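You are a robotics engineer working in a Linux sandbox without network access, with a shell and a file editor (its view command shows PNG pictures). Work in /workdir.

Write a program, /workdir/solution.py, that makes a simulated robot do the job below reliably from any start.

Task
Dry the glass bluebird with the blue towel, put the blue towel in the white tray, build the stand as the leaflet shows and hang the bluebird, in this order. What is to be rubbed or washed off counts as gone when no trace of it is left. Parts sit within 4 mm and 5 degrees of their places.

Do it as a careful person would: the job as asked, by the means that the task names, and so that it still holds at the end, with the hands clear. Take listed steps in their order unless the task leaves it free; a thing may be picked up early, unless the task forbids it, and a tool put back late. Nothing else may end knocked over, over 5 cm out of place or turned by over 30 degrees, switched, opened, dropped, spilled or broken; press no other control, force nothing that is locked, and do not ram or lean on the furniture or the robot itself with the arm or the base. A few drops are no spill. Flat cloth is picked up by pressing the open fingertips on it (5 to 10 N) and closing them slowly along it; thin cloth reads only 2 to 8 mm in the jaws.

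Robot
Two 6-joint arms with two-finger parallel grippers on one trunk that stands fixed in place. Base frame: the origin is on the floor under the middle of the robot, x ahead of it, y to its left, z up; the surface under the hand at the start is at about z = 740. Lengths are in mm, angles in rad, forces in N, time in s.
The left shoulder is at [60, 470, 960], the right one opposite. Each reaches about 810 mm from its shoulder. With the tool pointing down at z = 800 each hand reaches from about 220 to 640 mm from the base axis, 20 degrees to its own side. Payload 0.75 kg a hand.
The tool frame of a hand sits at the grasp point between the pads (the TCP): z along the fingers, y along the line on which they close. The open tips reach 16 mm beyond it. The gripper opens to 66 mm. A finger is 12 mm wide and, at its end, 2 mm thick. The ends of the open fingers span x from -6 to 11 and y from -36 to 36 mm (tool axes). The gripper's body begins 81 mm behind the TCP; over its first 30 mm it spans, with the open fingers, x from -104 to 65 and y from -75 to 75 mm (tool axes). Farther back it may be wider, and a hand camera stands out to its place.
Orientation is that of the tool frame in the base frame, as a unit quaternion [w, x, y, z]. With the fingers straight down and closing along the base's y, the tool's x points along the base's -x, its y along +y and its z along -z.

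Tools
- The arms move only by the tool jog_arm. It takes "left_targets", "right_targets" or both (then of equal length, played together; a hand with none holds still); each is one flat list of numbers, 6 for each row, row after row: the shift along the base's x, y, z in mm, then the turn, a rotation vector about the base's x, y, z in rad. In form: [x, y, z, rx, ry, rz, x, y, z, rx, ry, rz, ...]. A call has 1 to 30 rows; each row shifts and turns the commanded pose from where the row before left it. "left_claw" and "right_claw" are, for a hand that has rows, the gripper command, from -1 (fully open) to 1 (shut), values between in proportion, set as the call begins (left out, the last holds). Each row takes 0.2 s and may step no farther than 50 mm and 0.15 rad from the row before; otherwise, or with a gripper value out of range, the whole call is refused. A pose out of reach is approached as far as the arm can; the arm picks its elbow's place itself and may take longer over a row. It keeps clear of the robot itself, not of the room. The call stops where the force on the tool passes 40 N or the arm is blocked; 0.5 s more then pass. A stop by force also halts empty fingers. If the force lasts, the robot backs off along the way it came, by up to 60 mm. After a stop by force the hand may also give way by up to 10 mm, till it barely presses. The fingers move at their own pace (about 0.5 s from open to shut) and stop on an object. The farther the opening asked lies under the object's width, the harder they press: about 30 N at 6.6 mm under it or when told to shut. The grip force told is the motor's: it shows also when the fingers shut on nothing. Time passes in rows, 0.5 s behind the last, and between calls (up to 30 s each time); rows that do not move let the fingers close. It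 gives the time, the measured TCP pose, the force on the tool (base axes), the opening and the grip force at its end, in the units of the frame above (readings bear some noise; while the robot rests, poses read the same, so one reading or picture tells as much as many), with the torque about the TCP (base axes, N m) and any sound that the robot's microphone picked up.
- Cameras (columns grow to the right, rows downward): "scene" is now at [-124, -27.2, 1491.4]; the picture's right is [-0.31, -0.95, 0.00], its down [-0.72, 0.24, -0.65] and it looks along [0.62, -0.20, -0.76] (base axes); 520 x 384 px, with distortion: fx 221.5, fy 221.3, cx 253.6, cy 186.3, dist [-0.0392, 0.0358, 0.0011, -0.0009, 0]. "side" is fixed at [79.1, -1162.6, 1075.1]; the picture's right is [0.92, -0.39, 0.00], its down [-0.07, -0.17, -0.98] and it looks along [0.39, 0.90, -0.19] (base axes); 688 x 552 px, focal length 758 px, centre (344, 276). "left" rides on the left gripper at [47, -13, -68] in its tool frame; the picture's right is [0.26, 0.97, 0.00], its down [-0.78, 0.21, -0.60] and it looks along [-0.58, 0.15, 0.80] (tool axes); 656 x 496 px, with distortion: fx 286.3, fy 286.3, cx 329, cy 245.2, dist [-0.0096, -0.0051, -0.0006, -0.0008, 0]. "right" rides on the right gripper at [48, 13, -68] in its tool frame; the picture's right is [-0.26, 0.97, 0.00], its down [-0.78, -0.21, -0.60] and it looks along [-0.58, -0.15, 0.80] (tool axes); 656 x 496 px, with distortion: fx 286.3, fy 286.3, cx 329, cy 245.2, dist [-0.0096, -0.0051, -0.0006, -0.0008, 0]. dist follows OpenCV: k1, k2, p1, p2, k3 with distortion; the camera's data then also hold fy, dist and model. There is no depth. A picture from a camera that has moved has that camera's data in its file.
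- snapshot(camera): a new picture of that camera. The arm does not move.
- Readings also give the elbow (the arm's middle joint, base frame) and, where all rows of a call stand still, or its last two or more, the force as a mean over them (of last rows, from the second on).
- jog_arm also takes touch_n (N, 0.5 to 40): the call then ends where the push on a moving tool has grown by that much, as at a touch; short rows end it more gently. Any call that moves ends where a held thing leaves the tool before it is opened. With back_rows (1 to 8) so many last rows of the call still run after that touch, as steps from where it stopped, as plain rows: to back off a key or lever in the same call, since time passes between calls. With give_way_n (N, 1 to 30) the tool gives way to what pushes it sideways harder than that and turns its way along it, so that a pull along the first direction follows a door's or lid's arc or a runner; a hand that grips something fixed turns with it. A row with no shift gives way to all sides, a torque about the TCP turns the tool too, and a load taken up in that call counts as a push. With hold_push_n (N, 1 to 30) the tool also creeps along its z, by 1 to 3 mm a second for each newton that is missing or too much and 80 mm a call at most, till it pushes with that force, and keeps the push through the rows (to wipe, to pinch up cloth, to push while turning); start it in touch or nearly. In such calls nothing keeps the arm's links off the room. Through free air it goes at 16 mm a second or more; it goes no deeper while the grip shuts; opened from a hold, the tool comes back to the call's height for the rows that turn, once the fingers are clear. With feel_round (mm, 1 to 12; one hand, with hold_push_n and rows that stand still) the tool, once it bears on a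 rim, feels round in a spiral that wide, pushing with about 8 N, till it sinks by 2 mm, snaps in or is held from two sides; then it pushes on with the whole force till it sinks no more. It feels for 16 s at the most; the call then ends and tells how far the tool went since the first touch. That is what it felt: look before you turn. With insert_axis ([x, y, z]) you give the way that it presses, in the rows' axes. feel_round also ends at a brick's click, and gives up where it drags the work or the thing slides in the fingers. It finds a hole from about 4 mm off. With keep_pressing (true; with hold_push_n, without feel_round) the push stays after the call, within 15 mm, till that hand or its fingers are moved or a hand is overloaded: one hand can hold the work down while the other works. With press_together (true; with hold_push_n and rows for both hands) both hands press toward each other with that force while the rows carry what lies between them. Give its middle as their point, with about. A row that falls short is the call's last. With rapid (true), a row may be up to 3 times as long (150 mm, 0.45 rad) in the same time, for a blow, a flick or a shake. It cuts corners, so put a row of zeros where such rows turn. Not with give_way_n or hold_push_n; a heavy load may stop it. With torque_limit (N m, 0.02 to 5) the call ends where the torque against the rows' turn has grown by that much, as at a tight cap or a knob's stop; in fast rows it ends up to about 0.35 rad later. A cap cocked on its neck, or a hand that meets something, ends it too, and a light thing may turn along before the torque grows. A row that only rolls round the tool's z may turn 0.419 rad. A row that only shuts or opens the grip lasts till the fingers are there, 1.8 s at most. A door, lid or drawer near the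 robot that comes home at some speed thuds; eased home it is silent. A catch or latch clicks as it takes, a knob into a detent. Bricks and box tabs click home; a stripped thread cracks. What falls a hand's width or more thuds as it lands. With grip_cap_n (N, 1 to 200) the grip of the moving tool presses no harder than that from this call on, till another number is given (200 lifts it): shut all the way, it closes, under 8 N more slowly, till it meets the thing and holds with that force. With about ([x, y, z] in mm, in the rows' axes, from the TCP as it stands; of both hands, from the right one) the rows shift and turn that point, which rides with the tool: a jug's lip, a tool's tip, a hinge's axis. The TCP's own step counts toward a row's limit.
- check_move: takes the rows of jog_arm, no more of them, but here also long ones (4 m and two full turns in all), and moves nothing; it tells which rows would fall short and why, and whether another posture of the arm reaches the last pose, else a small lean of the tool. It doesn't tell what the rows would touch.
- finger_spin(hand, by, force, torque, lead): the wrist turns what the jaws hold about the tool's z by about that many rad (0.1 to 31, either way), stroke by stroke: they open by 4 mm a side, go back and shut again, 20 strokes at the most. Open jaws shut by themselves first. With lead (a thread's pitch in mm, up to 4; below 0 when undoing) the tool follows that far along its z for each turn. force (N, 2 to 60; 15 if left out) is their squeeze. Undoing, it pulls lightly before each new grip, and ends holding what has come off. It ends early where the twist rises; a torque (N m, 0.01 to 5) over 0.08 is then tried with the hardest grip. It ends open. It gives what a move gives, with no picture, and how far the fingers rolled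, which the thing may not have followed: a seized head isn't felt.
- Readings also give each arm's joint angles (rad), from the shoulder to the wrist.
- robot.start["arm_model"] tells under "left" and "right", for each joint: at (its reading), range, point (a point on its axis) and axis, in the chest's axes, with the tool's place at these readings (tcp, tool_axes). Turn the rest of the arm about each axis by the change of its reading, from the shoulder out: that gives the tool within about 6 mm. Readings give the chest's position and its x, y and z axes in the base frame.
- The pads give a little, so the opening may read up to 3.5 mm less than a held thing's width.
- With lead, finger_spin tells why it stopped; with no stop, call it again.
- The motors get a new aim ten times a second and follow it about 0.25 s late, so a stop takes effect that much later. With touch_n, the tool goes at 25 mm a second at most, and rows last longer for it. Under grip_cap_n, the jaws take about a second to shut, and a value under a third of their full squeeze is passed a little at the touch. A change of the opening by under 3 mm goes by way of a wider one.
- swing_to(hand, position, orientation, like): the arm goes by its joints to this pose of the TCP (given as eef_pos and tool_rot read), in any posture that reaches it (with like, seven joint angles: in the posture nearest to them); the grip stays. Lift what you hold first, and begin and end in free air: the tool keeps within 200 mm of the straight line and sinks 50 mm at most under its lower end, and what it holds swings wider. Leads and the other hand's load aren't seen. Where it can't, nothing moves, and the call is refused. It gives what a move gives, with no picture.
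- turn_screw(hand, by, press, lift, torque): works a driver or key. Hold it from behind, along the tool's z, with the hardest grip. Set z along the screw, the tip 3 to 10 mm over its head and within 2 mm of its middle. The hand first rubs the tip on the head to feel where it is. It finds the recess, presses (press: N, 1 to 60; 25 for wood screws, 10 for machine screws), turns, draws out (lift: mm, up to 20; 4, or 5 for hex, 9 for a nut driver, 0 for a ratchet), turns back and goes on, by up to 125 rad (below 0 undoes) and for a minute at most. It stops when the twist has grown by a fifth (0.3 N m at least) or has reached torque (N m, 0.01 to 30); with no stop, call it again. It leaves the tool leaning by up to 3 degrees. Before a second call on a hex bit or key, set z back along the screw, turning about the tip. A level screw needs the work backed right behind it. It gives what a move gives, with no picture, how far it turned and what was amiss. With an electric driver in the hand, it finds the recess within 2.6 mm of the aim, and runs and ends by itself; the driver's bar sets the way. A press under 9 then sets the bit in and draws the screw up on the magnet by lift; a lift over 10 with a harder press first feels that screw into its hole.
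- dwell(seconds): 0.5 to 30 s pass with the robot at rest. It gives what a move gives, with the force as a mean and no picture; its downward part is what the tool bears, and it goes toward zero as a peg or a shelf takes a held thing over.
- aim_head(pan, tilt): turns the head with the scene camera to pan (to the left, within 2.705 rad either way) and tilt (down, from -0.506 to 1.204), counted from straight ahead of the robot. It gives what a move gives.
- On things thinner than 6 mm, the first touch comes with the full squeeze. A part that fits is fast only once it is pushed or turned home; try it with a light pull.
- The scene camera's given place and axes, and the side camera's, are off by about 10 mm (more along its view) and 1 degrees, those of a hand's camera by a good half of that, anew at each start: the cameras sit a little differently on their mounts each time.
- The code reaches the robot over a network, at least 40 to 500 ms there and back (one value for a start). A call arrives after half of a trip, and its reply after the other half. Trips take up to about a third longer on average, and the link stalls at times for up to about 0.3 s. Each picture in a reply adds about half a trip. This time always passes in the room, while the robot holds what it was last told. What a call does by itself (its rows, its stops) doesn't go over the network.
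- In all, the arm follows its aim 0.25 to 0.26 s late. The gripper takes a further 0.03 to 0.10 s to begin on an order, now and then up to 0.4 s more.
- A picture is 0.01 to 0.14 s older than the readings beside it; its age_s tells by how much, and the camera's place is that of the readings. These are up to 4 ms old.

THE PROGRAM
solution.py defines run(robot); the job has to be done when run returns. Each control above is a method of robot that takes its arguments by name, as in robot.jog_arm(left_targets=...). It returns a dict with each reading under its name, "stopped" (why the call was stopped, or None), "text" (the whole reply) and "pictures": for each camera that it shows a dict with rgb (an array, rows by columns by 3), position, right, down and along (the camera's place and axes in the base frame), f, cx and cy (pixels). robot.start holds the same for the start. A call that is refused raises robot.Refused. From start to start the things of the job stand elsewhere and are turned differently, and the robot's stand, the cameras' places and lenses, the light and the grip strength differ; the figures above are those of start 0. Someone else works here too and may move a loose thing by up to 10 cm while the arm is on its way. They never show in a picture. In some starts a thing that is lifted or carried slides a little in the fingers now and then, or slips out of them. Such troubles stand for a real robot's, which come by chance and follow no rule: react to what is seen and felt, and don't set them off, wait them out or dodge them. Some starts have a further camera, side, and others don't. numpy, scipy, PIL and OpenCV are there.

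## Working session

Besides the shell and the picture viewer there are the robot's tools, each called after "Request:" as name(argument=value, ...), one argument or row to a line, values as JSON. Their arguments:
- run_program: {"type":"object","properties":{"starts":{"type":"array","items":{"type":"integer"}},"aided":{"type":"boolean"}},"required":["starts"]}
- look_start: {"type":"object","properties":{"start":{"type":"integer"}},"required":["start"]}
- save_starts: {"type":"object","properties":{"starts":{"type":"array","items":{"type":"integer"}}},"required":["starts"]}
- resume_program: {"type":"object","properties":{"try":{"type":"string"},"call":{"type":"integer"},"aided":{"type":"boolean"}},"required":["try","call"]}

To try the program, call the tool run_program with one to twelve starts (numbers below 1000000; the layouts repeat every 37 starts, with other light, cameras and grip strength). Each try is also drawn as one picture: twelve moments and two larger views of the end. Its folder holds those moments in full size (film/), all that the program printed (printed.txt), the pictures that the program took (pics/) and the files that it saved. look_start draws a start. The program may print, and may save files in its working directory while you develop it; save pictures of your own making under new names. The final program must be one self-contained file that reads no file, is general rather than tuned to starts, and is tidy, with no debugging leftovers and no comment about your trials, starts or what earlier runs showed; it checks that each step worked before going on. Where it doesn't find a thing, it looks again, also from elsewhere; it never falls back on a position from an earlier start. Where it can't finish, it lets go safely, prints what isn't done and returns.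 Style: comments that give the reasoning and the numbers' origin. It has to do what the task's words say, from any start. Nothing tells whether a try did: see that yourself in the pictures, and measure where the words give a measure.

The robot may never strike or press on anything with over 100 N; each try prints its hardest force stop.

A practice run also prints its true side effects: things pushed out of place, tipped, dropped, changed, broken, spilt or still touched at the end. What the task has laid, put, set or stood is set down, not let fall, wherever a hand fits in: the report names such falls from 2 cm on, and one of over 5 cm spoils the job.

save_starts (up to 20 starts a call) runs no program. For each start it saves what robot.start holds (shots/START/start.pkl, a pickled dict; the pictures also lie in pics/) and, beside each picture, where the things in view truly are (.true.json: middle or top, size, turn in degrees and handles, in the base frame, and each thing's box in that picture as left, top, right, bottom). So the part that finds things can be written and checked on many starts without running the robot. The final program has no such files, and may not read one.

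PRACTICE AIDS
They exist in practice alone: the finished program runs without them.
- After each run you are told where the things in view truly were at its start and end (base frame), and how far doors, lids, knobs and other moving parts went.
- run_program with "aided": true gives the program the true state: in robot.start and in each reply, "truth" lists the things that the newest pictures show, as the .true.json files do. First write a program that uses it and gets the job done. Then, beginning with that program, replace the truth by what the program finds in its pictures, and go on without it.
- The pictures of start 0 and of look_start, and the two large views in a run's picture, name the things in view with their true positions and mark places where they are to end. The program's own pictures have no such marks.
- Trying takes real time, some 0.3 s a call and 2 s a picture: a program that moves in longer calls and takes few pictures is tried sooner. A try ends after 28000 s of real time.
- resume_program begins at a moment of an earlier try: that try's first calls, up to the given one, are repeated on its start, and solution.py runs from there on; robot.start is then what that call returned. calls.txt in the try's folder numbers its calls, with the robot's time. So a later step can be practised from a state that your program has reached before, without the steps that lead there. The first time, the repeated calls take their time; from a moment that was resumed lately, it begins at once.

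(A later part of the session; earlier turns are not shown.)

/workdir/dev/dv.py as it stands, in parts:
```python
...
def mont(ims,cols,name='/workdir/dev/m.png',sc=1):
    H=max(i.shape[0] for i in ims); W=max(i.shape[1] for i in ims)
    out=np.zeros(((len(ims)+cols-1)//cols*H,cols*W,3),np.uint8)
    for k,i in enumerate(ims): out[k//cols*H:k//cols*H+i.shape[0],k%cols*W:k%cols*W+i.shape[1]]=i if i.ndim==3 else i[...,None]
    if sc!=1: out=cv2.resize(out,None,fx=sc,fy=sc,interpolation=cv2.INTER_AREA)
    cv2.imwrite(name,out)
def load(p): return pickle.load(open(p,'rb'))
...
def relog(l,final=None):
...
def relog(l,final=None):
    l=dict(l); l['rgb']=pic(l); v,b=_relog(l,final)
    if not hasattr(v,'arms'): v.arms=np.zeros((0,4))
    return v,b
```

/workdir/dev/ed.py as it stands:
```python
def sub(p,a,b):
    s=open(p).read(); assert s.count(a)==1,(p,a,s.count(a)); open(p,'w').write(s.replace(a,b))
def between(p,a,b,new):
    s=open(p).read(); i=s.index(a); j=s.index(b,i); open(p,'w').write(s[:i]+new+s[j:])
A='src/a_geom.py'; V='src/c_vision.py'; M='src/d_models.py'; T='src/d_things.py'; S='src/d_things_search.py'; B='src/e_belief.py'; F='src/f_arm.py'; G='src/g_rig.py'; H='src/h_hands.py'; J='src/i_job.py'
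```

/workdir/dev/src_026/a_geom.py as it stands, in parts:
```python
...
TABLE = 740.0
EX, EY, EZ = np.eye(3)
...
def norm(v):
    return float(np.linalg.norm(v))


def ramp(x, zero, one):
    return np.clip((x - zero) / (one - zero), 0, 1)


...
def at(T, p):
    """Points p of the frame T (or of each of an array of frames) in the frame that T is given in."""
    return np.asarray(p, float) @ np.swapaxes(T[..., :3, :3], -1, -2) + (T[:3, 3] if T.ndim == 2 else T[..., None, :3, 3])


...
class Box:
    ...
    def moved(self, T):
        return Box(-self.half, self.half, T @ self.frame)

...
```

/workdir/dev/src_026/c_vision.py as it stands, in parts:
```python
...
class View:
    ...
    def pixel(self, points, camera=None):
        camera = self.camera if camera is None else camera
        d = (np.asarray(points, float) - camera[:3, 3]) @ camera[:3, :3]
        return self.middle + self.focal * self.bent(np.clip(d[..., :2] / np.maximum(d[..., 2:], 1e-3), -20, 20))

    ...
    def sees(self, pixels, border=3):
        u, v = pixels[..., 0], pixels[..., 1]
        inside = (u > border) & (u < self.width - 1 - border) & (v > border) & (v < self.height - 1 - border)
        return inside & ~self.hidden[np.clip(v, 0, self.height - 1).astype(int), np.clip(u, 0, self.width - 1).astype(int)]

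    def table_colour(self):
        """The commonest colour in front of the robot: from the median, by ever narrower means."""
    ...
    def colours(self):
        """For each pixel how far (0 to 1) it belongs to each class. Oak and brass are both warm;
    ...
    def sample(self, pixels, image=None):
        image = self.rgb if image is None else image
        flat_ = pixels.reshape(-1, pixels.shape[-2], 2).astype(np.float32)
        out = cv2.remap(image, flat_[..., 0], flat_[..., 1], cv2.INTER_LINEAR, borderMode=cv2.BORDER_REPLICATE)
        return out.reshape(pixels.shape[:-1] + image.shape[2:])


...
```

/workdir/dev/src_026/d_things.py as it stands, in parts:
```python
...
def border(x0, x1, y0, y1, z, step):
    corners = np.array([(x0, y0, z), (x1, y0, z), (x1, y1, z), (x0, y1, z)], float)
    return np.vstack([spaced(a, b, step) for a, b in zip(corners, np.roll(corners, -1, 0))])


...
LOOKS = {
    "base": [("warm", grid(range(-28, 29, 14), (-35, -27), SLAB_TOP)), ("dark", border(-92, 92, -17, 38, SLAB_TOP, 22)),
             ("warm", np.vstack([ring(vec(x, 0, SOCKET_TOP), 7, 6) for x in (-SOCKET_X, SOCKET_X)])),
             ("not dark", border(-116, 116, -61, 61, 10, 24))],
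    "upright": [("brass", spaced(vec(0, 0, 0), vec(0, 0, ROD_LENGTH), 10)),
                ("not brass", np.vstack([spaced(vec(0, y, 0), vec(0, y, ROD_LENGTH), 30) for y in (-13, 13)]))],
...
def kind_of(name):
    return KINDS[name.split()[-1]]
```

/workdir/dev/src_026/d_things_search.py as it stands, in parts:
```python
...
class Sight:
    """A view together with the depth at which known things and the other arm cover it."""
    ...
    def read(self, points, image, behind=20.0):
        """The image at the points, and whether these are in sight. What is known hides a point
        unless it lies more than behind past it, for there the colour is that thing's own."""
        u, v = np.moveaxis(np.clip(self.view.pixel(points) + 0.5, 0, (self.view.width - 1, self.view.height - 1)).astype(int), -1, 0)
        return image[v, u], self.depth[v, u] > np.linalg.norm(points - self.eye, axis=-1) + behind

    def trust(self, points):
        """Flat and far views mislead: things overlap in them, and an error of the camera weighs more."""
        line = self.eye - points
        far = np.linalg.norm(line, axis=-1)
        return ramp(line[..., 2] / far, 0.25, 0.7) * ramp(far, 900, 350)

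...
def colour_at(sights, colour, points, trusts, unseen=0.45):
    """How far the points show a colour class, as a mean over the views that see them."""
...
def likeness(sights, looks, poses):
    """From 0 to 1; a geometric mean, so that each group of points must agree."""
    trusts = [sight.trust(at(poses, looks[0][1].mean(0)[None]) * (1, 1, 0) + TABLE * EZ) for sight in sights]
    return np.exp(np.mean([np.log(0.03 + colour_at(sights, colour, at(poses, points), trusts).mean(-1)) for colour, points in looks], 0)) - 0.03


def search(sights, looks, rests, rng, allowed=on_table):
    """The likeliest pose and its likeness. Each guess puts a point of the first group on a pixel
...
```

View /workdir/dev/m.png

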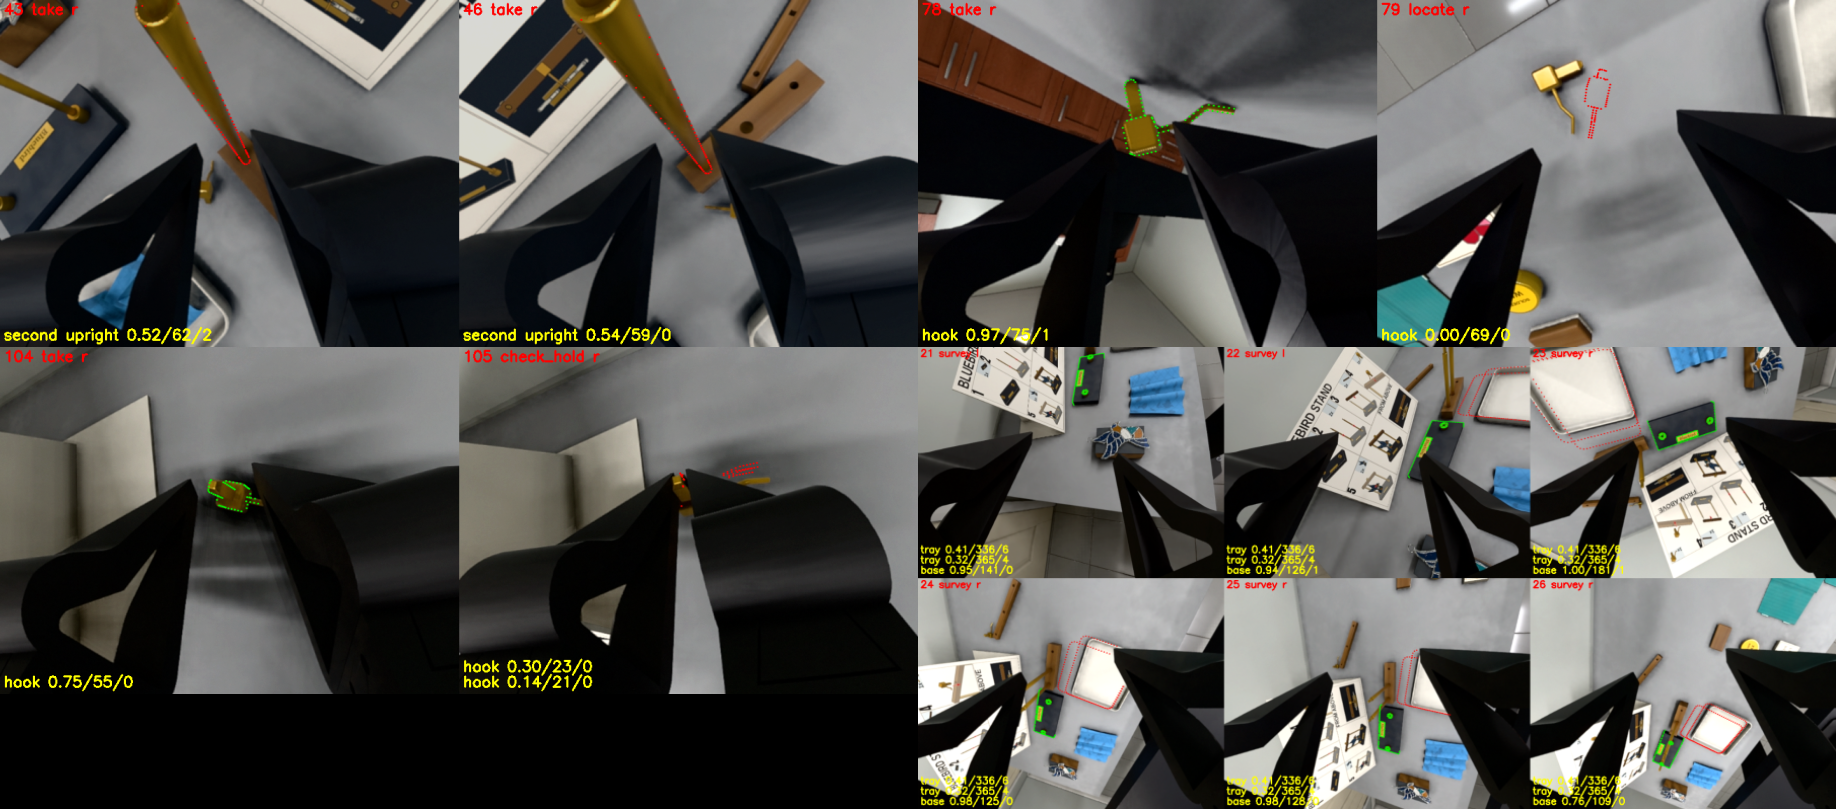

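```bash
cd /workdir && sed -n '1,95p' src/c_vision.py && sed -n '1,75p' src/d_things_search.py; cat /tmp/b.py; cat dev/dv.py
```

```text
# ----------------------------------------------------------------------------------------------
# Pictures
# ----------------------------------------------------------------------------------------------
class View:
    """One picture, with the camera's lens and its place as told."""

    def __init__(self, picture):
        self.rgb = np.asarray(picture["rgb"], np.float32)
        self.height, self.width = self.rgb.shape[:2]
        self.focal = vec(picture["f"], picture.get("fy", picture["f"]))
        self.middle = vec(picture["cx"], picture["cy"])
        self.lens = np.asarray(picture.get("dist", np.zeros(5)), float)
        axes = np.column_stack([picture["right"], picture["down"], picture["along"]])
        self.told = pose(picture["position"], Rotation.from_matrix(axes).as_matrix())
        self.camera = self.told
        self.hidden = np.zeros(self.rgb.shape[:2], bool)    # by the camera's own fingers
        self.arms = np.zeros((0, 4))                        # balls of the robot that may stand in the way

    def bent(self, n):
        k1, k2, p1, p2, k3 = self.lens
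        x, y = n[..., 0], n[..., 1]
        r = np.minimum(x * x + y * y, 3.0)                  # past the picture's corners the model folds back
        g = 1 + r * (k1 + r * (k2 + r * k3))
        return np.stack([x * g + 2 * p1 * x * y + p2 * (r + 2 * x * x), y * g + p1 * (r + 2 * y * y) + 2 * p2 * x * y], -1)

    def pixel(self, points, camera=None):
        camera = self.camera if camera is None else camera
        d = (np.asarray(points, float) - camera[:3, 3]) @ camera[:3, :3]
        return self.middle + self.focal * self.bent(np.clip(d[..., :2] / np.maximum(d[..., 2:], 1e-3), -20, 20))

    def ray(self, pixels):
        want = (np.asarray(pixels, float) - self.middle) / self.focal
        n = want.copy()
        for _ in range(5):
            n += want - self.bent(n)
        return unit(np.concatenate([n, np.ones(n.shape[:-1] + (1,))], -1) @ self.camera[:3, :3].T)

    def on_level(self, pixels, z):
        d, eye = self.ray(pixels), self.camera[:3, 3]
        return eye + d * ((z - eye[2]) / np.minimum(d[..., 2:], -1e-3))

    def sees(self, pixels, border=3):
        u, v = pixels[..., 0], pixels[..., 1]
        inside = (u > border) & (u < self.width - 1 - border) & (v > border) & (v < self.height - 1 - border)
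        return inside & ~self.hidden[np.clip(v, 0, self.height - 1).astype(int), np.clip(u, 0, self.width - 1).astype(int)]

    def table_colour(self):
        """The commonest colour in front of the robot: from the median, by ever narrower means."""
        spots = np.mgrid[260:760:8, -650:250:8, TABLE:TABLE + 1].reshape(3, -1).T
        pixels = self.pixel(spots)
        colours = np.log(self.sample(pixels[self.sees(pixels)]) + 1.0)
        best = np.median(colours, 0)
        for width in (0.3, 0.2, 0.15, 0.1, 0.1):
            d = colours - best
            shade = d.mean(1, keepdims=True)
            best = best + np.average(d, 0, 1e-9 + np.exp(-((d - 0.8 * shade) ** 2).sum(1) / width ** 2 * 8))
        return np.exp(best)

    def balance(self, grey):
        """Divides by the table's colour, so that the table reads 1, 1, 1. Cutting all channels where
        the first one overflows keeps a blinding white neutral."""
        self.rgb = np.minimum(self.rgb / grey, np.min(255 / grey)).astype(np.float32)

    def colours(self):
        """For each pixel how far (0 to 1) it belongs to each class. Oak and brass are both warm;
        green lies about halfway from blue to red in oak and three quarters of the way in brass."""
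        r, g, b = np.moveaxis(cv2.GaussianBlur(self.rgb, (0, 0), 0.6), -1, 0)
        light, warm = (r + g + b) / 3, ramp((r - b) / (r + 0.1), 0.22, 0.42)
        blue = ramp((b - r) / (b + 0.1), 0.25, 0.42) * ramp((b - g) / (b + 0.1), 0.08, 0.18)
        white = ramp(light, 1.03, np.clip(0.97 * light.max(), 1.1, 1.3)) * (1 - warm) * (1 - blue)
        grey = ramp(np.ptp([r, g, b], axis=0) / (light + 0.1), 0.25, 0.15)
        return {"warm": warm, "brass": warm * ramp((g - b) / np.maximum(r - b, 0.01), 0.58, 0.67) * ramp(r, 0.25, 0.4),
                "blue": blue * ramp(b, 0.6, 0.8), "navy": blue * ramp(g, 0.7, 0.5),
                "dark": ramp(light, 0.66, 0.46) * (1 - warm), "white": white, "bare": grey * ramp(light, 0.5, 0.65) * ramp(light, 1.35, 1.2)}

    def sample(self, pixels, image=None):
        image = self.rgb if image is None else image
        flat_ = pixels.reshape(-1, pixels.shape[-2], 2).astype(np.float32)
        out = cv2.remap(image, flat_[..., 0], flat_[..., 1], cv2.INTER_LINEAR, borderMode=cv2.BORDER_REPLICATE)
        return out.reshape(pixels.shape[:-1] + image.shape[2:])


# ----------------------------------------------------------------------------------------------
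# Models and their fit to pictures. A model is a list of shapes in the thing's own frame. Each
# shape gives the points of its outline as seen from an eye, and says which lines of sight it
# blocks. An outline point carries its way out of the shape and a contrast: the weights of red,
# green and blue that are higher inside than outside.
# ----------------------------------------------------------------------------------------------
WARM = vec(0.6, 0.4, -1.0)          # brass or oak against anything grey, however bright
DARK = vec(-0.33, -0.33, -0.33)     # slate against the table
BRIGHT = -DARK
GLOW = vec(0.9, 0.7, -0.6)          # a lit brass or oak face against slate or shade
HOLE = vec(-1.0, -0.8, 0.0)         # a hole in brass or oak


# ----------------------------------------------------------------------------------------------
# Searching pictures for a thing, with no guess of where it is
# ----------------------------------------------------------------------------------------------
def on_table(p):
    """The part of the table that the arms can work on."""
    return (p[..., 0] > 190) & (p[..., 0] < 900) & (p[..., 1] > -850) & (p[..., 1] < 560)


def climb(poses, score, steps, rng, keep=60):
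    """Random hill climbing from the best of the poses; steps gives each round's spread."""
    values = score(poses)
    for spread in steps:
        best = np.argsort(-values)[:keep]
        poses, values, keep = poses[best], values[best], max(8, int(0.8 * keep))
        d = rng.normal(size=(600 // len(best), len(best), 6)) * spread
        tried = pose(poses[:, :3, 3] + d[..., :3], about(2, d[..., 5]) @ about(1, d[..., 4]) @ about(0, d[..., 3]) @ poses[:, :3, :3])
        tried = np.concatenate([poses[None], tried])
        values = score(tried.reshape(-1, 4, 4)).reshape(len(tried), -1)
        poses, values = tried[values.argmax(0), np.arange(len(best))], values.max(0)
    return poses[values.argmax()], float(values.max())


class Sight:
    """A view together with the depth at which known things and the other arm cover it."""

    def __init__(self, view, boxes):
        self.view, self.eye = view, view.camera[:3, 3]
        rays = view.ray(np.mgrid[1.5:view.width:4, 1.5:view.height:4].T)
        depth = np.min([np.full(rays.shape[:2], 1e4)] + [box.entry(self.eye, rays, 3.0) for box in boxes], 0)
        for *centre, radius in view.arms:
            along = rays @ (centre - self.eye)
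            depth[(along > 0) & (norm(centre - self.eye) ** 2 - along ** 2 < radius ** 2)] = 0
        self.depth = np.where(view.hidden, 0, cv2.resize(depth, (view.width, view.height), interpolation=cv2.INTER_NEAREST))
        self.depth[[0, -1]] = self.depth[:, [0, -1]] = 0

    def read(self, points, image, behind=20.0):
        """The image at the points, and whether these are in sight. What is known hides a point
        unless it lies more than behind past it, for there the colour is that thing's own."""
        u, v = np.moveaxis(np.clip(self.view.pixel(points) + 0.5, 0, (self.view.width - 1, self.view.height - 1)).astype(int), -1, 0)
        return image[v, u], self.depth[v, u] > np.linalg.norm(points - self.eye, axis=-1) + behind

    def trust(self, points):
        """Flat and far views mislead: things overlap in them, and an error of the camera weighs more."""
        line = self.eye - points
        far = np.linalg.norm(line, axis=-1)
        return ramp(line[..., 2] / far, 0.25, 0.7) * ramp(far, 900, 350)

    def off_brass(self):
        """How many pixels each pixel lies outside (below 0: inside) the brass, glints filled in."""
        brass = ndimage.binary_fill_holes(cv2.GaussianBlur(self.view.colours["brass"], (0, 0), 0.7) > 0.42)
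        return np.where(brass, 0.5 - ndimage.distance_transform_edt(brass), ndimage.distance_transform_edt(~brass) - 0.5)

    def hook_misfit(self, cube, rng):
        """A function of hook poses: by how many mm, on average, the hook sticks out of the brass
        and the brass about the cube out of the hook."""
        scale = (cube - self.eye) @ self.view.camera[:3, 2] / self.view.focal[0]
        pixels = np.argwhere((self.off_brass < 0) & (self.depth > norm(cube - self.eye) + 30))[:, ::-1]
        pixels = pixels[np.linalg.norm(pixels - self.view.pixel(cube), axis=1) * scale < 55]
        pixels = rng.permutation(pixels)[:70].astype(np.float32)

        def misfit(poses):
            centres = at(poses, HOOK_BALLS[:, :3])
            off, seen = self.read(centres, self.off_brass, 0)
            out = np.where(seen, np.clip(off * scale + 0.8 * HOOK_BALLS[:, 3], 0, 8), 1.5).mean(1)
            if not len(pixels):
                return out + 8
            apart = np.linalg.norm(self.view.pixel(centres).astype(np.float32)[:, None] - pixels[:, None], axis=-1)
            return out + np.clip((apart * scale - HOOK_BALLS[:, 3]).min(-1), 0, 6).mean(1)
        return misfit


def colour_at(sights, colour, points, trusts, unseen=0.45):
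exec(open('/workdir/dev/sim.py').read())
def from_log(run,i=-1):
    L=pickle.load(open('/workdir/runs/%s/log.pkl'%run,'rb'))[i]; job=Job(FakeRobot()); b=job.belief
    b.value,b.parent,b.joints,b.slot,b.P=L['value'],L['parent'],L['joints'],L['slot'],L['P'].astype(float)
    for n in job.things(): job.note(n)
    job.lost=L['lost']; job.low[1]=min(job.low[1],b['block'][1,3]-685); return job
job=from_log('026_start247'); b=job.belief
for n in job.things(): print(n,b[n][:3,3].round(),sh(b[n]))
print(job.low,job.high)
goals=goals_of('bar',b['base']); G=KINDS['bar'].grasps
for arm in job.arms:
    c,k=job.pick_costs(arm,'bar'); p=job.put_costs(arm,'bar',goals,np.ones(len(c),bool))
    print(arm.side,'pick',np.isfinite(c).sum(),c.min(),'put',np.isfinite(p).sum(),p.min(),'both',(c+p).min())
with job.without(*RODS):
  for arm in job.arms:
    c,k=job.pick_costs(arm,'bar'); print(arm.side,'no rods pick',np.isfinite(c).sum(),c.min())
for n in ('tray','holder','leaflet','base'):
  with job.without(n):
    c,k=job.pick_costs(job.right,'bar'); print('no',n,np.isfinite(c).sum(),c.min())
print(b['bar'].round(2))
arm=job.right
c,k=job.pick_costs(arm,'bar'); p=job.put_costs(arm,'bar',goals,np.ones(len(c),bool))
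def d(h): T=G.holds[h]; return (int(round(T[0,3]/10)*10),tuple(np.round(T[:3,2],1).tolist()))
print('pick',sorted(set(d(h) for h in np.flatnonzero(np.isfinite(c)))))
print('put',sorted(set(d(h) for h in np.flatnonzero(np.isfinite(p)))))
pl,fees=job.free_places('bar'); print(len(pl)); st=job.stations('bar',goals); print(len(st.poses))
ok=np.isfinite(job.strains(arm,'bar',pl,G.holds[np.isfinite(c)])).any(1)
print('reachable with pick holds',ok.sum(),[ (sh(T),round(T[2,2],1)) for T in pl[ok]][:40])
print('stations',[(sh(T),round(T[2,2],1)) for T in st.poses][:60])
picks={a:job.pick_costs(a,'bar') for a in job.arms}
print(job.choose('bar',st,picks))
import sys,os,pickle,glob
_src=''.join(open(f).read() for f in sorted(glob.glob('/workdir/src/*.py')))
exec(compile(_src,'SRC','exec'))
np.set_printoptions(precision=2,suppress=True,linewidth=170)
def draw(view,camera,things,sc=1,crop=None,im=None,col=(0,0,255)):
    if im is None:
        im=np.clip(view.rgb[...,::-1]*130,0,255).astype(np.uint8)
        im=cv2.resize(im,None,fx=sc,fy=sc,interpolation=cv2.INTER_CUBIC)
    for k,(m,T) in enumerate(things):
        rows=visible_outline(view,camera,things,k)
        for u in view.pixel(at(T,rows[:,:3]),camera):
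            cv2.circle(im,(int(((u[0]+.5)*sc-.5)*16),int(((u[1]+.5)*sc-.5)*16)),12,col,-1,cv2.LINE_AA,4)
    if crop is not None: im=im[int(crop[1]*sc):int(crop[3]*sc),int(crop[0]*sc):int(crop[2]*sc)]
    return im
def mont(ims,cols,name='/workdir/dev/m.png',sc=1):
    H=max(i.shape[0] for i in ims); W=max(i.shape[1] for i in ims)
    out=np.zeros(((len(ims)+cols-1)//cols*H,cols*W,3),np.uint8)
    for k,i in enumerate(ims): out[k//cols*H:k//cols*H+i.shape[0],k%cols*W:k%cols*W+i.shape[1]]=i if i.ndim==3 else i[...,None]
    if sc!=1: out=cv2.resize(out,None,fx=sc,fy=sc,interpolation=cv2.INTER_AREA)
    cv2.imwrite(name,out)
def load(p): return pickle.load(open(p,'rb'))
def read_pose(last,h):
    w,x,y,z=last[h+'_tool_rot']; return pose(last[h+'_eef_pos'],Rotation.from_quat([x,y,z,w]).as_matrix())
def read_q(last,h):
    s=-1 if h=='left' else 1
    return np.delete(last[h+'_joint angles'],2)*vec(s,1,1,s,1,s)
from scipy.spatial import cKDTree
def dimfit(scene,x,spread,reaches,extra=None):
    "like Fit, but the model's own shape may depend on x"
    first=np.array(x,float); x=first.copy(); spread=np.asarray(spread,float)
    for reach in reaches:
        found=[]; S0=scene(x)
        for v,(view,camera,things) in enumerate(S0):
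            for k,(m,T) in enumerate(things):
                rows=visible_outline(view,camera,things,k)
                if len(rows): found.append((v,k,rows[:,:3],at(inv(T),camera[:3,3]))+find_edges(view,camera,T,rows,reach))
        def misses(y,shape):
            s=scene(y); out=[]
            for v,k,pts,eye,e,n,_ in found:
                if shape:
                    allp=np.vstack([r for sh in s[v][2][k][0] for r in sh.outline(eye)])[:,:3]
                    pts=allp[cKDTree(allp).query(pts)[1]]
                out.append(((s[v][0].pixel(at(s[v][2][k][1],pts),s[v][1])-e)*n).sum(1))
            return np.concatenate(out)
        trust=np.clip(np.concatenate([f[6] for f in found])/0.04-0.25,0,1)
        steps=np.diag(np.minimum(spread,1.0)*1e-3); r=misses(x,False)
        J=np.array([(misses(x+d,i<dimfit.n)-r)/d.max() for i,d in enumerate(steps)]).T
        J[np.abs(J)>5000]=0
        J[:,:dimfit.n][np.abs(J[:,:dimfit.n])>30]=0
        prior=lambda y: np.r_[(y-first)/spread,extra(y) if extra else []]
        p=prior(x); P=np.array([(prior(x+d)-p)/d.max() for d in steps]).T
        move=np.zeros(len(x))
        for scale in (1,.5,.3,.25,.25):
            w=trust/(1+((r+J@move)/(scale*reach))**2)**2/(0.5+.25*reach)**2
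            I=J.T@(J*w[:,None])+P.T@P; move=-np.linalg.solve(I,J.T@(w*r)+P.T@p)
        x=x+move
    r=r+J@move; good=(trust>.3)&(abs(r)<1)
    print('dimfit share',good.mean(),'rms',np.sqrt((r[good]**2).mean()),'n',len(r))
    return x,np.sqrt(np.diag(np.linalg.inv(I)))
def relog(l,final=None):
    "View and Belief of a log entry; with final, the later (better) arm errors are used"
    v=View.__new__(View); v.__dict__.update(l['view']); v.rgb=l['rgb'].astype(np.float32)/110
    b=Belief(); b.value=dict(l['value']); b.parent=dict(l['parent']); b.joints=dict(l['joints']); b.slot=dict(l['slot']); b.P=l['P'].astype(float)
    if final is not None:
        for k in ('left','right','left camera','right camera'): b.value[k]=final['value'][k]
        for k in ('left slack','right slack'): b.value[k]=np.zeros(6)
    if l['side'] in SHOULDER:
        v.camera=b[v.name]; v.hidden=finger_mask(v,b.value[v.name],l['opening'])
    else: v.hidden=np.zeros(v.rgb.shape[:2],bool)
    return v,b
def ortho(v,T,xr,yr,res,z=0):
    "picture of the plane z of frame T; x to the right, y up"
    X,Y=np.meshgrid(np.arange(xr[0],xr[1],res),np.arange(yr[1],yr[0],-res))
    px=v.pixel(at(T,np.stack([X,Y,z+0*X],-1))).astype(np.float32)
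    im=cv2.remap(v.rgb,px[...,0],px[...,1],cv2.INTER_CUBIC); im[~v.sees(px)]=0
    return np.clip(im[...,::-1]*135,0,255).astype(np.uint8)
def ogrid(im,xr,yr,res,step=10):
    im=np.ascontiguousarray(im)
    for x in np.arange(np.ceil(xr[0]/step)*step,xr[1],step):
        for y in np.arange(np.ceil(yr[0]/step)*step,yr[1],step):
            u,w=int(round((x-xr[0])/res)),int(round((yr[1]-y)/res)); cv2.circle(im,(u,w),2 if x%50==0 and y%50==0 else 1,(0,0,255),-1)
            if x%50==0 and y%50==0: cv2.putText(im,'%d,%d'%(x,y),(u+3,w-3),0,.35,(0,0,255),1)
    return im
def measure(model,d0,dsp,sets,reaches=(10,8,6),show=None,cam=(.7,.003)):
    "sets: list of (list of (pose,spread)), views); model(d) -> list of models, one for each pose"
    nd=len(d0); nv=sum(len(s[1]) for s in sets); nt=sum(len(s[0]) for s in sets)
    def scene(x):
        ms=model(x[:nd]); out=[]; k=nd+6*nt; j=nd
        for Ts,vs in sets:
            th=[]
            for m,(T,_) in zip(ms,Ts): th.append((m,nudged(T,x[j:j+6]))); j+=6
            for v in vs: out.append((v,nudged(v.camera,x[k:k+6]),th)); k+=6
        return out
    x=np.r_[d0,np.zeros(6*nt+6*nv)]
    sp=np.r_[np.array(dsp,float),np.concatenate([s for Ts,_ in sets for _,s in Ts]),np.tile(loose(*cam),nv)]
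    dimfit.n=nd
    x,s=dimfit(scene,x,sp,list(reaches)+[5,4,3,2,2])
    print('DIMS',x[:nd]); S=scene(x); k=0
    for Ts,vs in sets:
        for m,T in S[k][2]: print(T[:3,3],np.degrees(turn_of(T[:3,:3])))
        k+=len(vs)
    return S
_relog=relog
def pic(l): return l['rgb'] if 'rgb' in l else cv2.imdecode(l['jpg'],1)
def relog(l,final=None):
    l=dict(l); l['rgb']=pic(l); v,b=_relog(l,final)
    if not hasattr(v,'arms'): v.arms=np.zeros((0,4))
    return v,b
```

```bash
cd /workdir && sed -n '75,125p' src/d_things_search.py; cat > /tmp/t.py <<'EOF'
exec(open('/workdir/dev/dv.py').read())
L=load('runs/027_start261/log.pkl'); ims=[]
for i in (22,23,24,25,26,8):
    v,b=relog(L[i]); c=v.colours
    light=v.rgb.mean(2); print(i,L[i]['name'],'max',light.max(),'median',np.median(light))
    ims+=[np.clip(v.rgb[...,::-1]*130,0,255).astype(np.uint8),(c['white']*255).astype(np.uint8)]
mont(ims,4,sc=0.62)
EOF
python3 /tmp/t.py
```

```text
def colour_at(sights, colour, points, trusts, unseen=0.45):
    """How far the points show a colour class, as a mean over the views that see them."""
    total, weight = 0.03 * unseen, 0.03
    for sight, trust in zip(sights, trusts):
        values, seen = sight.read(points, sight.view.colours[colour.split()[-1]])
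        total, weight = total + trust * seen * (1 - values if colour.startswith("not") else values), weight + trust * seen
    return total / weight


def likeness(sights, looks, poses):
    """From 0 to 1; a geometric mean, so that each group of points must agree."""
    trusts = [sight.trust(at(poses, looks[0][1].mean(0)[None]) * (1, 1, 0) + TABLE * EZ) for sight in sights]
    return np.exp(np.mean([np.log(0.03 + colour_at(sights, colour, at(poses, points), trusts).mean(-1)) for colour, points in looks], 0)) - 0.03


def search(sights, looks, rests, rng, allowed=on_table):
    """The likeliest pose and its likeness. Each guess puts a point of the first group on a pixel
    of its colour."""
    (colour, points), guesses = looks[0], []
    for sight in sights:
        pixels, n = np.argwhere((sight.view.colours[colour] > 0.5) & (sight.depth > 0))[:, ::-1], 1000 + 4000 // len(sights)
        spots = sight.view.on_level(pixels, TABLE + at(rests[0], points)[:, 2].mean())
        # Far pixels cover more of the table, so they are drawn more often.
        chance = sight.trust(spots) * allowed(spots) * sight.read(spots, sight.depth, 0)[1] * ((spots - sight.eye) ** 2).sum(1)
        if chance.any():
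            guess = pose(R=about(2, rng.uniform(-np.pi, np.pi, n))) @ rests[rng.integers(len(rests), size=n)]
            offsets = at(guess, points)[np.arange(n), rng.integers(len(points), size=n)]
            spots = sight.view.on_level(rng.choice(pixels, n, p=chance / chance.sum()), TABLE + offsets[:, 2:])
            guesses.append(shifted(guess, spots - offsets))
    if not guesses:
        return None, 0.0
    size = np.linalg.norm(points - points.mean(0), axis=1).max() + 40
    middle = pose(np.vstack([p for _, p in looks]).mean(0))       # turn about the middle
    best, value = climb(np.vstack(guesses) @ middle, lambda T: likeness(sights, looks, T @ inv(middle)) * allowed(T[:, :3, 3]),
                        [s * size / 120 * vec(1, 1, 0, 0, 0, 1.3 / size) for s in (14, 12, 10, 8, 6, 5, 4, 3, 2, 1.5)], rng)
    return best @ inv(middle), value


def find_cube(sights, rng, allowed):
    """The middle of the hook's cube, which may lie on the table or lean on something, and its likeness."""
    T, value = search(sights, LOOKS["cube"], pose(np.outer((15, 7, 11, 19, 23, 28, 34), EZ)), rng, allowed)
    return (None if T is None else T[:3, 3]), value


# About the middle of its cube.
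HOOK_MIDDLE = pose((0, 0, CUBE / 2))
HOOK_BALLS = np.vstack([[(0, 0, CUBE / 2, 7)], [(x, y, CUBE / 2 + z, 3.5) for x in (-3.6, 3.6) for y in (-3.6, 3.6) for z in (-4, 4)],
                        balls_along((0, 0, -3), (0, 0, -16.5), 3.0), *[balls_along(a, b, 1.2, 4.5)[1:] for a, b in zip(WIRE, WIRE[1:])]])
HOOK_BALLS[:, 2] -= CUBE / 2


22 survey max 1.6818181 median 0.8575757
23 survey max 2.0757577 median 1.0909091
24 survey max 2.1333334 median 1.069697
25 survey max 2.0484848 median 1.1454545
26 survey max 2.2575758 median 1.1242424
8 survey max 1.9424243 median 0.8848484
```

View /workdir/dev/m.png

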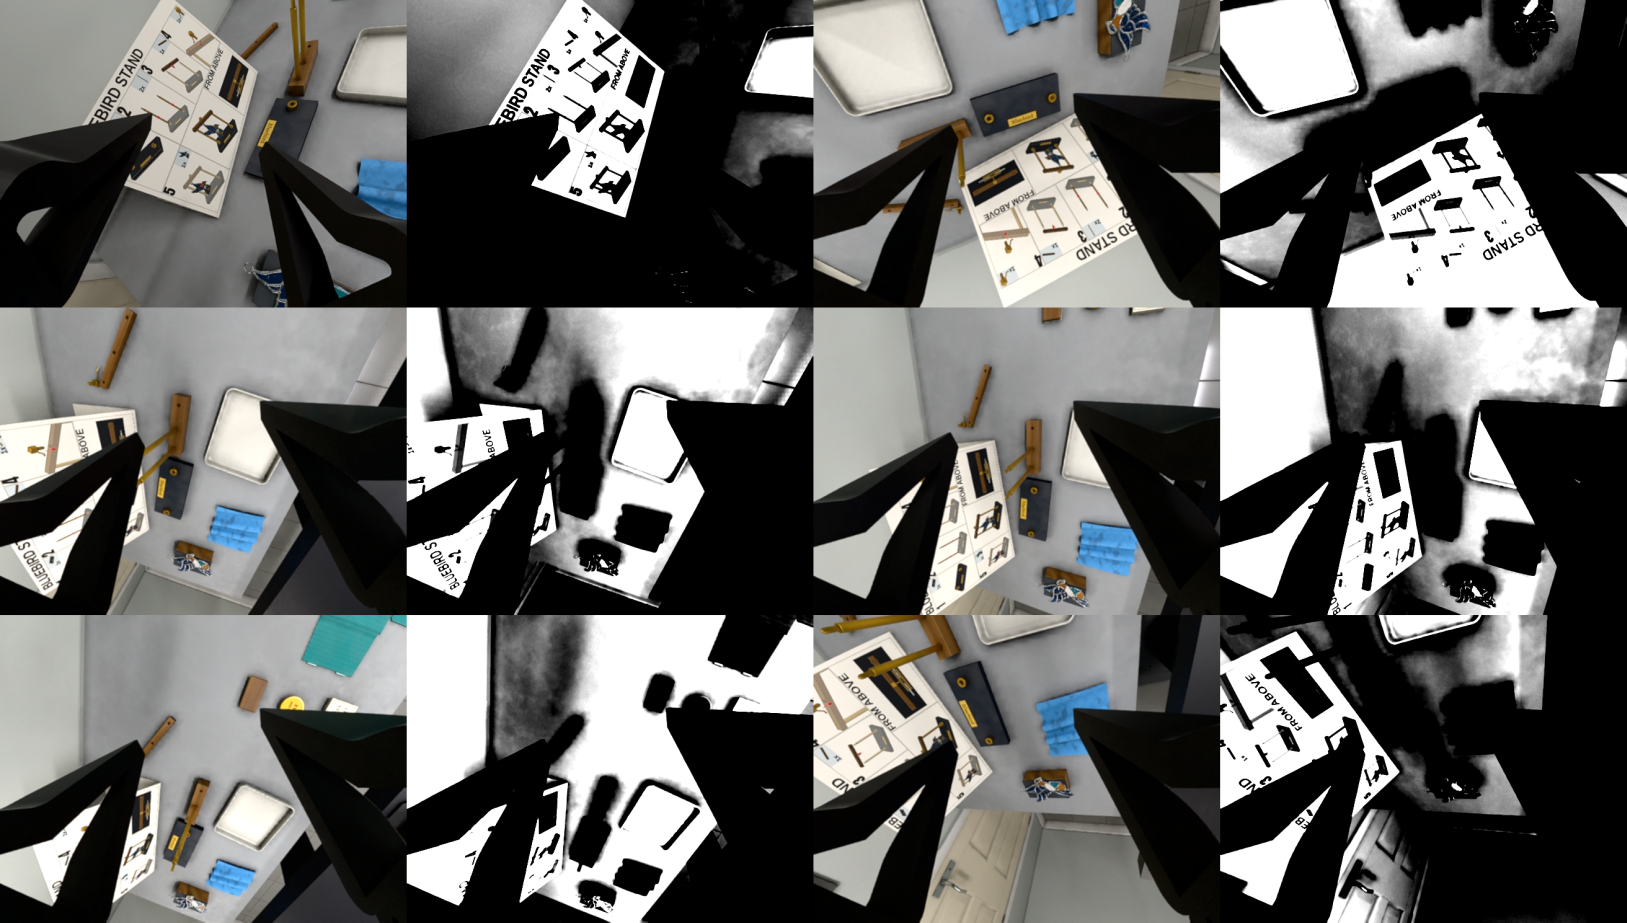

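```bash
cd /workdir && ls runs | cut -c1-3 | uniq -c | tail -12; cat > /tmp/t.py <<'EOF'
exec(open('/workdir/dev/dv.py').read())
for run in sorted(glob.glob('runs/02[0167]_*')):
    try: L=load(run+'/log.pkl')
    except Exception as e: continue
    k=next((i for i,l in enumerate(L) if l['name']!='survey' and 'tray' in l['value']),None)
    if k is None: continue
    T=L[k]['value']['tray']; out={'left':[], 'right':[]}
    for l in L[:k]:
        if l['name']!='survey': continue
        v,b=relog(l); light=v.rgb.mean(2)
        r=[]
        for pts in (LOOKS['tray'][0][1],border(-125,125,-112,112,0,15)):
            px=v.pixel(at(T,pts)); s=v.sees(px)
            r.append(np.percentile(v.sample(px[s],light),70) if s.mean()>.4 else np.nan)
        v.rgb=v.rgb*110; m=v.table_colour().mean()/110
        out[l['side']].append((r[0],r[1],m,light.max()))
    s=run[5:]
    for side in out:
        a=np.array(out[side]); 
        with np.errstate(all='ignore'):
            import warnings; warnings.simplefilter('ignore')
            s+='  %s tray %.2f ring %.2f mode %.2f/%.2f/%.2f max %.2f'%(side[0],np.nanmedian(a[:,0]),np.nanmedian(a[:,1]),a[:,2].min(),np.median(a[:,2]),a[:,2].max(),a[:,3].max())
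    print(s,flush=True)
EOF
python3 /tmp/t.py
```

```text
      4 016
      6 017
     12 018
      8 019
     12 020
     12 021
      1 022
      1 023
      2 024
      1 025
     12 026
     12 027
020_start187  l tray 1.68 ring 1.13 mode 0.95/0.99/1.12 max 1.84  r tray 1.50 ring 1.01 mode 0.92/0.99/1.05 max 1.84
020_start192  l tray 1.69 ring 1.20 mode 1.00/1.08/1.20 max 1.98  r tray 1.55 ring 1.09 mode 1.00/1.08/1.16 max 1.69
020_start193  l tray 1.53 ring 1.19 mode 0.89/1.01/1.12 max 1.54  r tray 1.41 ring 1.04 mode 1.00/1.01/1.08 max 1.55
020_start195  l tray 1.28 ring 1.02 mode 0.89/0.95/1.00 max 1.31  r tray 1.37 ring 1.06 mode 0.95/1.02/1.11 max 1.43
020_start196  l tray 1.39 ring 1.00 mode 0.95/0.96/1.03 max 1.59  r tray 1.63 ring 1.21 mode 0.96/1.09/1.14 max 1.75
020_start204  l tray 1.60 ring 1.09 mode 1.00/1.03/1.15 max 1.92  r tray 1.42 ring 1.02 mode 0.87/0.90/1.01 max 1.78
020_start207  l tray 1.94 ring 1.16 mode 0.99/1.04/1.25 max 1.95  r tray 1.85 ring 1.29 mode 1.00/1.07/1.16 max 2.02
020_start213  l tray 1.60 ring 1.08 mode 1.00/1.06/1.08 max 1.72  r tray 1.37 ring 0.89 mode 0.91/0.98/1.08 max 1.64
020_start214  l tray 1.40 ring 1.06 mode 0.86/0.99/1.01 max 1.62  r tray 1.46 ring 1.15 mode 0.98/1.05/1.14 max 1.65
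020_start215  l tray 1.47 ring 1.09 mode 0.98/0.99/1.08 max 1.56  r tray 1.37 ring 1.03 mode 1.00/1.06/1.13 max 1.37
020_start217  l tray 1.49 ring 1.03 mode 0.92/0.95/1.01 max 1.65  r tray 1.41 ring 1.06 mode 0.92/1.00/1.06 max 1.71
020_start220  l tray 1.32 ring 1.06 mode 0.92/1.00/1.12 max 1.32  r tray 1.29 ring 0.98 mode 0.95/0.98/1.03 max 1.32
021_start222  l tray 1.38 ring 1.04 mode 0.97/1.01/1.03 max 1.45  r tray 1.45 ring 0.96 mode 0.95/1.01/1.07 max 1.65
021_start223  l tray 1.46 ring 0.98 mode 0.88/0.96/1.00 max 1.68  r tray 1.45 ring 1.07 mode 0.95/0.99/1.07 max 1.45
021_start225  l tray 1.67 ring 1.11 mode 1.00/1.06/1.14 max 1.70  r tray 1.54 ring 1.09 mode 0.93/1.00/1.07 max 1.57
021_start226  l tray 1.45 ring 1.17 mode 0.97/1.04/1.16 max 1.52  r tray 1.47 ring 1.14 mode 0.95/1.09/1.16 max 1.49
021_start227  l tray 1.65 ring 1.17 mode 0.95/1.03/1.11 max 1.67  r tray 1.33 ring 1.05 mode 0.96/1.00/1.15 max 1.95
021_start234  l tray 1.09 ring 1.04 mode 0.91/0.97/1.00 max 1.41  r tray 1.39 ring 1.03 mode 0.91/1.00/1.07 max 1.53
021_start236  l tray 1.50 ring 1.07 mode 0.98/1.00/1.11 max 1.75  r tray 1.52 ring 1.09 mode 0.88/0.99/1.00 max 1.63
021_start239  l tray nan ring 1.13 mode 0.93/0.98/1.04 max 1.60  r tray 1.63 ring 1.14 mode 1.00/1.08/1.14 max 1.83
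021_start240  l tray 1.53 ring 1.07 mode 0.95/1.00/1.02 max 1.74  r tray 1.71 ring 1.19 mode 0.93/1.00/1.13 max 1.99
021_start242  l tray 1.46 ring 1.38 mode 0.92/0.93/1.00 max 1.81  r tray 1.58 ring 1.09 mode 1.00/1.06/1.11 max 1.75
021_start243  l tray 1.65 ring 1.21 mode 1.00/1.08/1.17 max 2.15  r tray 1.43 ring 0.95 mode 0.89/0.96/1.00 max 1.78
021_start246  l tray 1.44 ring 1.16 mode 0.96/1.03/1.11 max 1.44  r tray 1.62 ring 1.26 mode 1.00/1.16/1.18 max 1.70
026_start228  l tray 1.43 ring 1.01 mode 0.92/0.95/1.00 max 1.55  r tray 1.68 ring 1.19 mode 0.97/1.02/1.16 max 1.97
026_start231  l tray 1.66 ring 1.09 mode 1.00/1.04/1.08 max 1.83  r tray 1.67 ring 1.12 mode 1.00/1.06/1.13 max 1.87
026_start235  l tray 1.63 ring 1.04 mode 1.00/1.04/1.15 max 1.84  r tray 1.71 ring 1.21 mode 1.00/1.08/1.13 max 1.85
026_start237  l tray 1.53 ring 1.11 mode 0.96/1.02/1.08 max 1.77  r tray 1.55 ring 1.01 mode 0.93/1.02/1.12 max 1.78
026_start238  l tray 1.39 ring 1.02 mode 0.87/0.97/1.00 max 1.51  r tray 1.34 ring 1.01 mode 0.93/0.96/1.01 max 1.42
026_start245  l tray 1.48 ring 1.09 mode 0.92/0.99/1.02 max 1.51  r tray 1.72 ring 1.22 mode 1.00/1.08/1.21 max 1.92
026_start247  l tray nan ring nan mode 0.98/1.02/1.12 max 1.71  r tray 1.48 ring 1.11 mode 0.92/1.00/1.04 max 1.52
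026_start248  l tray 1.62 ring 1.19 mode 1.00/1.05/1.09 max 1.83  r tray 1.59 ring 1.07 mode 0.94/0.99/1.01 max 1.73
026_start249  l tray 1.47 ring 1.08 mode 1.00/1.03/1.06 max 1.51  r tray 1.38 ring 1.09 mode 1.00/1.05/1.07 max 1.38
026_start253  l tray 1.44 ring 1.09 mode 0.91/1.02/1.11 max 1.57  r tray 1.55 ring 1.13 mode 0.96/1.08/1.11 max 1.62
026_start255  l tray 1.47 ring 1.04 mode 0.91/0.97/1.03 max 1.72  r tray 1.45 ring 1.01 mode 0.87/0.98/1.09 max 1.58
026_start256  l tray 1.32 ring 0.95 mode 0.88/0.91/1.00 max 1.65  r tray 1.69 ring 1.17 mode 0.97/1.10/1.17 max 1.95
027_start257  l tray 1.47 ring nan mode 0.93/1.01/1.02 max 1.65  r tray 1.51 ring 1.10 mode 0.89/1.00/1.09 max 1.55
027_start258  l tray 1.45 ring 1.05 mode 0.94/0.97/1.01 max 1.78  r tray 1.35 ring 1.04 mode 0.95/0.98/1.02 max 1.60
027_start259  l tray 1.55 ring 1.09 mode 0.99/1.02/1.14 max 1.93  r tray 1.53 ring 1.13 mode 0.90/1.03/1.11 max 1.65
027_start260  l tray 1.71 ring 1.16 mode 0.90/1.08/1.26 max 2.14  r tray 1.63 ring 1.16 mode 0.94/1.03/1.08 max 1.85
027_start261  l tray 1.73 ring 1.21 mode 0.98/1.06/1.22 max 1.95  r tray 1.76 ring 1.25 mode 0.99/1.19/1.36 max 2.26
027_start262  l tray 1.54 ring 1.11 mode 0.99/1.04/1.12 max 1.71  r tray 1.49 ring 1.02 mode 0.91/0.97/1.00 max 1.63
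027_start263  l tray 1.61 ring 1.14 mode 0.93/0.97/1.03 max 1.66  r tray 1.55 ring 1.07 mode 0.89/1.01/1.07 max 1.70
027_start268  l tray 1.82 ring 1.21 mode 1.00/1.14/1.22 max 2.02  r tray 1.81 ring 1.22 mode 1.00/1.08/1.19 max 2.01
027_start272  l tray 1.56 ring 1.01 mode 0.93/1.00/1.05 max 1.66  r tray 1.43 ring 1.08 mode 0.93/1.00/1.09 max 1.88
027_start274  l tray 1.44 ring 1.15 mode 0.96/1.01/1.06 max 1.69  r tray 1.54 ring 1.12 mode 0.94/1.02/1.09 max 1.71
027_start282  l tray 1.51 ring 1.12 mode 1.00/1.06/1.11 max 1.67  r tray 1.39 ring 1.07 mode 0.98/1.06/1.12 max 1.68
027_start284  l tray 1.59 ring 1.13 mode 1.00/1.02/1.11 max 1.63  r tray 1.48 ring 1.00 mode 0.92/0.97/1.06 max 1.58
```

```bash
cd /workdir && cat > /tmp/t.py <<'EOF'
exec(open('/workdir/dev/dv.py').read())
rng=np.random.default_rng(0); part=int(sys.argv[1])
def white(v,var,gain):
    r,g,b=np.moveaxis(cv2.GaussianBlur(v.rgb/gain,(0,0),.6),-1,0); light=(r+g+b)/3
    warm=ramp((r-b)/(r+.1),.22,.42); blue=ramp((b-r)/(b+.1),.25,.42)*ramp((b-g)/(b+.1),.08,.18)
    top=np.percentile(light[::4,::4],99)
    if var==0: w=ramp(light,1.03,np.clip(.97*light.max(),1.1,1.3))
    if var==1: w=ramp(light,max(1.03,.62*top),np.clip(.97*light.max(),1.1,max(1.3,.78*top)))
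    if var==2: w=ramp(light,max(1.03,.66*top),np.clip(.97*light.max(),1.1,max(1.3,.8*top)))
    return w*(1-warm)*(1-blue)
for run in sorted(glob.glob('runs/02[0167]_*'))[part::2]:
    L=load(run+'/log.pkl')
    k=next((i for i,l in enumerate(L) if l['name']!='survey' and 'tray' in l['value']),None)
    vs=[]; modes={'left':[],'right':[]}
    for l in L[:min(k,11)]:
        if l['name']!='survey' or not any(f['names']==['base'] for f in l['fits']): continue
        v,b=relog(l,L[k]); v.side=l['side']; vs.append(v); x=v.rgb; v.rgb=x*110; modes[v.side].append(v.table_colour().mean()/110); v.rgb=x
    S=[Sight(v,[]) for v in vs]; s=run[5:]+' %d'%len(vs)
    for var,adapt in ((0,0),(0,1),(1,0),(2,0),(1,1)):
        for v in vs: v.colours['white']=white(v,var,np.median(modes[v.side]) if adapt else 1)
        s+=' | %.2f %.2f'%tuple(likeness(S,LOOKS[n],L[k]['value'][n][None])[0] for n in ('tray','leaflet'))
    print(s,flush=True)
EOF
(python3 /tmp/t.py 0 > /tmp/o0 & python3 /tmp/t.py 1 > /tmp/o1; wait); sort /tmp/o0 /tmp/o1 > /tmp/o; python3 - <<'EOF'
import numpy as np
rows=[l.replace('|','').split() for l in open('/tmp/o')]
a=np.array([[float(x) for x in r[2:]] for r in rows])
np.set_printoptions(precision=2,linewidth=150)
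print('mean',a.mean(0)); print('p10 ',np.percentile(a,10,axis=0)); print('min ',a.min(0))
for r,x in zip(rows,a):
    if x.min()<.78: print(r[0],r[1],x)
EOF
```

```text
mean [0.91 0.82 0.93 0.82 0.92 0.82 0.93 0.82 0.93 0.82]
p10  [0.84 0.79 0.88 0.79 0.88 0.79 0.89 0.79 0.89 0.79]
min  [0.73 0.75 0.73 0.75 0.78 0.75 0.81 0.75 0.78 0.75]
021_start223 5 [0.97 0.75 0.96 0.75 0.97 0.75 0.97 0.75 0.96 0.75]
021_start227 5 [0.82 0.75 0.86 0.75 0.87 0.75 0.89 0.75 0.88 0.75]
027_start260 4 [0.73 0.83 0.73 0.82 0.78 0.83 0.81 0.83 0.78 0.81]
027_start261 5 [0.85 0.75 0.9  0.76 0.9  0.76 0.91 0.76 0.9  0.76]
```

```bash
cd /workdir && cat > /tmp/e.py <<'EOF'
exec(open('dev/ed.py').read())
sub(V,'''        white = ramp(light, 1.03, np.clip(0.97 * light.max(), 1.1, 1.3)) * (1 - warm) * (1 - blue)
''','''        top = np.percentile(light[::4, ::4], 99)        # paper and tray are about 1.4 times as bright as the table beside them
        white = ramp(light, max(1.03, 0.66 * top), np.clip(0.97 * light.max(), 1.1, max(1.3, 0.8 * top))) * (1 - warm) * (1 - blue)
''')
EOF
python3 /tmp/e.py; cat > /tmp/t.py <<'EOF'
exec(open('/workdir/dev/dv.py').read())
rng=np.random.default_rng(0); part=int(sys.argv[1])
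for run in sorted(glob.glob('runs/02[0167]_*'))[part::2]:
    L=load(run+'/log.pkl')
    k=next((i for i,l in enumerate(L) if l['name']!='survey' and 'tray' in l['value']),None)
    vs=[relog(l,L[k])[0] for l in L[:min(k,11)] if l['name']=='survey' and any(f['names']==['base'] for f in l['fits'])]
    s=run[5:]+' %d'%len(vs); W=L[k]['value']
    for n,masks in (('leaflet',['base']),('tray',['base','leaflet','holder'])):
        S=[Sight(v,[b.moved(W[m]) for m in masks for b in kind_of(m).covers]) for v in vs]
        T,val=search(S,LOOKS[n],kind_of(n).rests,rng); s+=' | %.2f %.0f '%(val,norm(T[:3,3]-W[n][:3,3]))
        tr=[x.trust(at(T[None],LOOKS[n][0][1].mean(0)[None])*(1,1,0)+TABLE*EZ) for x in S]
        if n=='leaflet': s+=str([round(float(colour_at(S,c,at(T[None],p),tr).mean()),2) for c,p in LOOKS[n]])
    print(s,flush=True)
EOF
(python3 /tmp/t.py 0 > /tmp/o0 & python3 /tmp/t.py 1 > /tmp/o1; wait); sort /tmp/o0 /tmp/o1 | cut -c1-100 | awk '$4<0.82 || $5>12 || $(NF-1)<0.88 || $NF>8'
```

```text
020_start187 5 | 0.90 5 [0.94, 0.83, 0.83, 0.99, 0.92] | 0.97 14 
020_start196 5 | 0.86 13 [0.76, 0.81, 0.85, 0.94, 0.97] | 0.95 8 
020_start207 5 | 0.87 10 [0.8, 0.8, 0.9, 0.99, 0.9] | 0.96 13 
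020_start213 5 | 0.86 14 [0.81, 0.82, 0.83, 0.98, 0.86] | 0.94 9 
021_start226 5 | 0.89 6 [0.86, 0.93, 0.82, 0.98, 0.85] | 0.91 13 
021_start236 5 | 0.88 6 [0.81, 0.87, 0.83, 0.99, 0.89] | 0.96 10 
021_start243 5 | 0.88 12 [0.79, 0.82, 0.86, 0.99, 0.93] | 0.96 14 
021_start246 5 | 0.91 6 [0.9, 0.85, 0.87, 0.99, 0.93] | 0.95 15 
026_start248 5 | 0.87 5 [0.82, 0.77, 0.91, 0.98, 0.89] | 0.93 9 
026_start249 5 | 0.90 9 [0.86, 0.88, 0.88, 0.97, 0.93] | 0.93 11 
026_start253 5 | 0.90 5 [0.89, 0.97, 0.78, 0.96, 0.93] | 0.94 17 
027_start257 5 | 0.91 8 [0.95, 0.88, 0.87, 0.99, 0.87] | 0.92 16 
027_start260 4 | 0.87 6 [0.85, 0.95, 0.72, 0.97, 0.91] | 0.89 17 
027_start261 5 | 0.83 9 [0.79, 0.73, 0.75, 0.99, 0.91] | 0.94 25 
```

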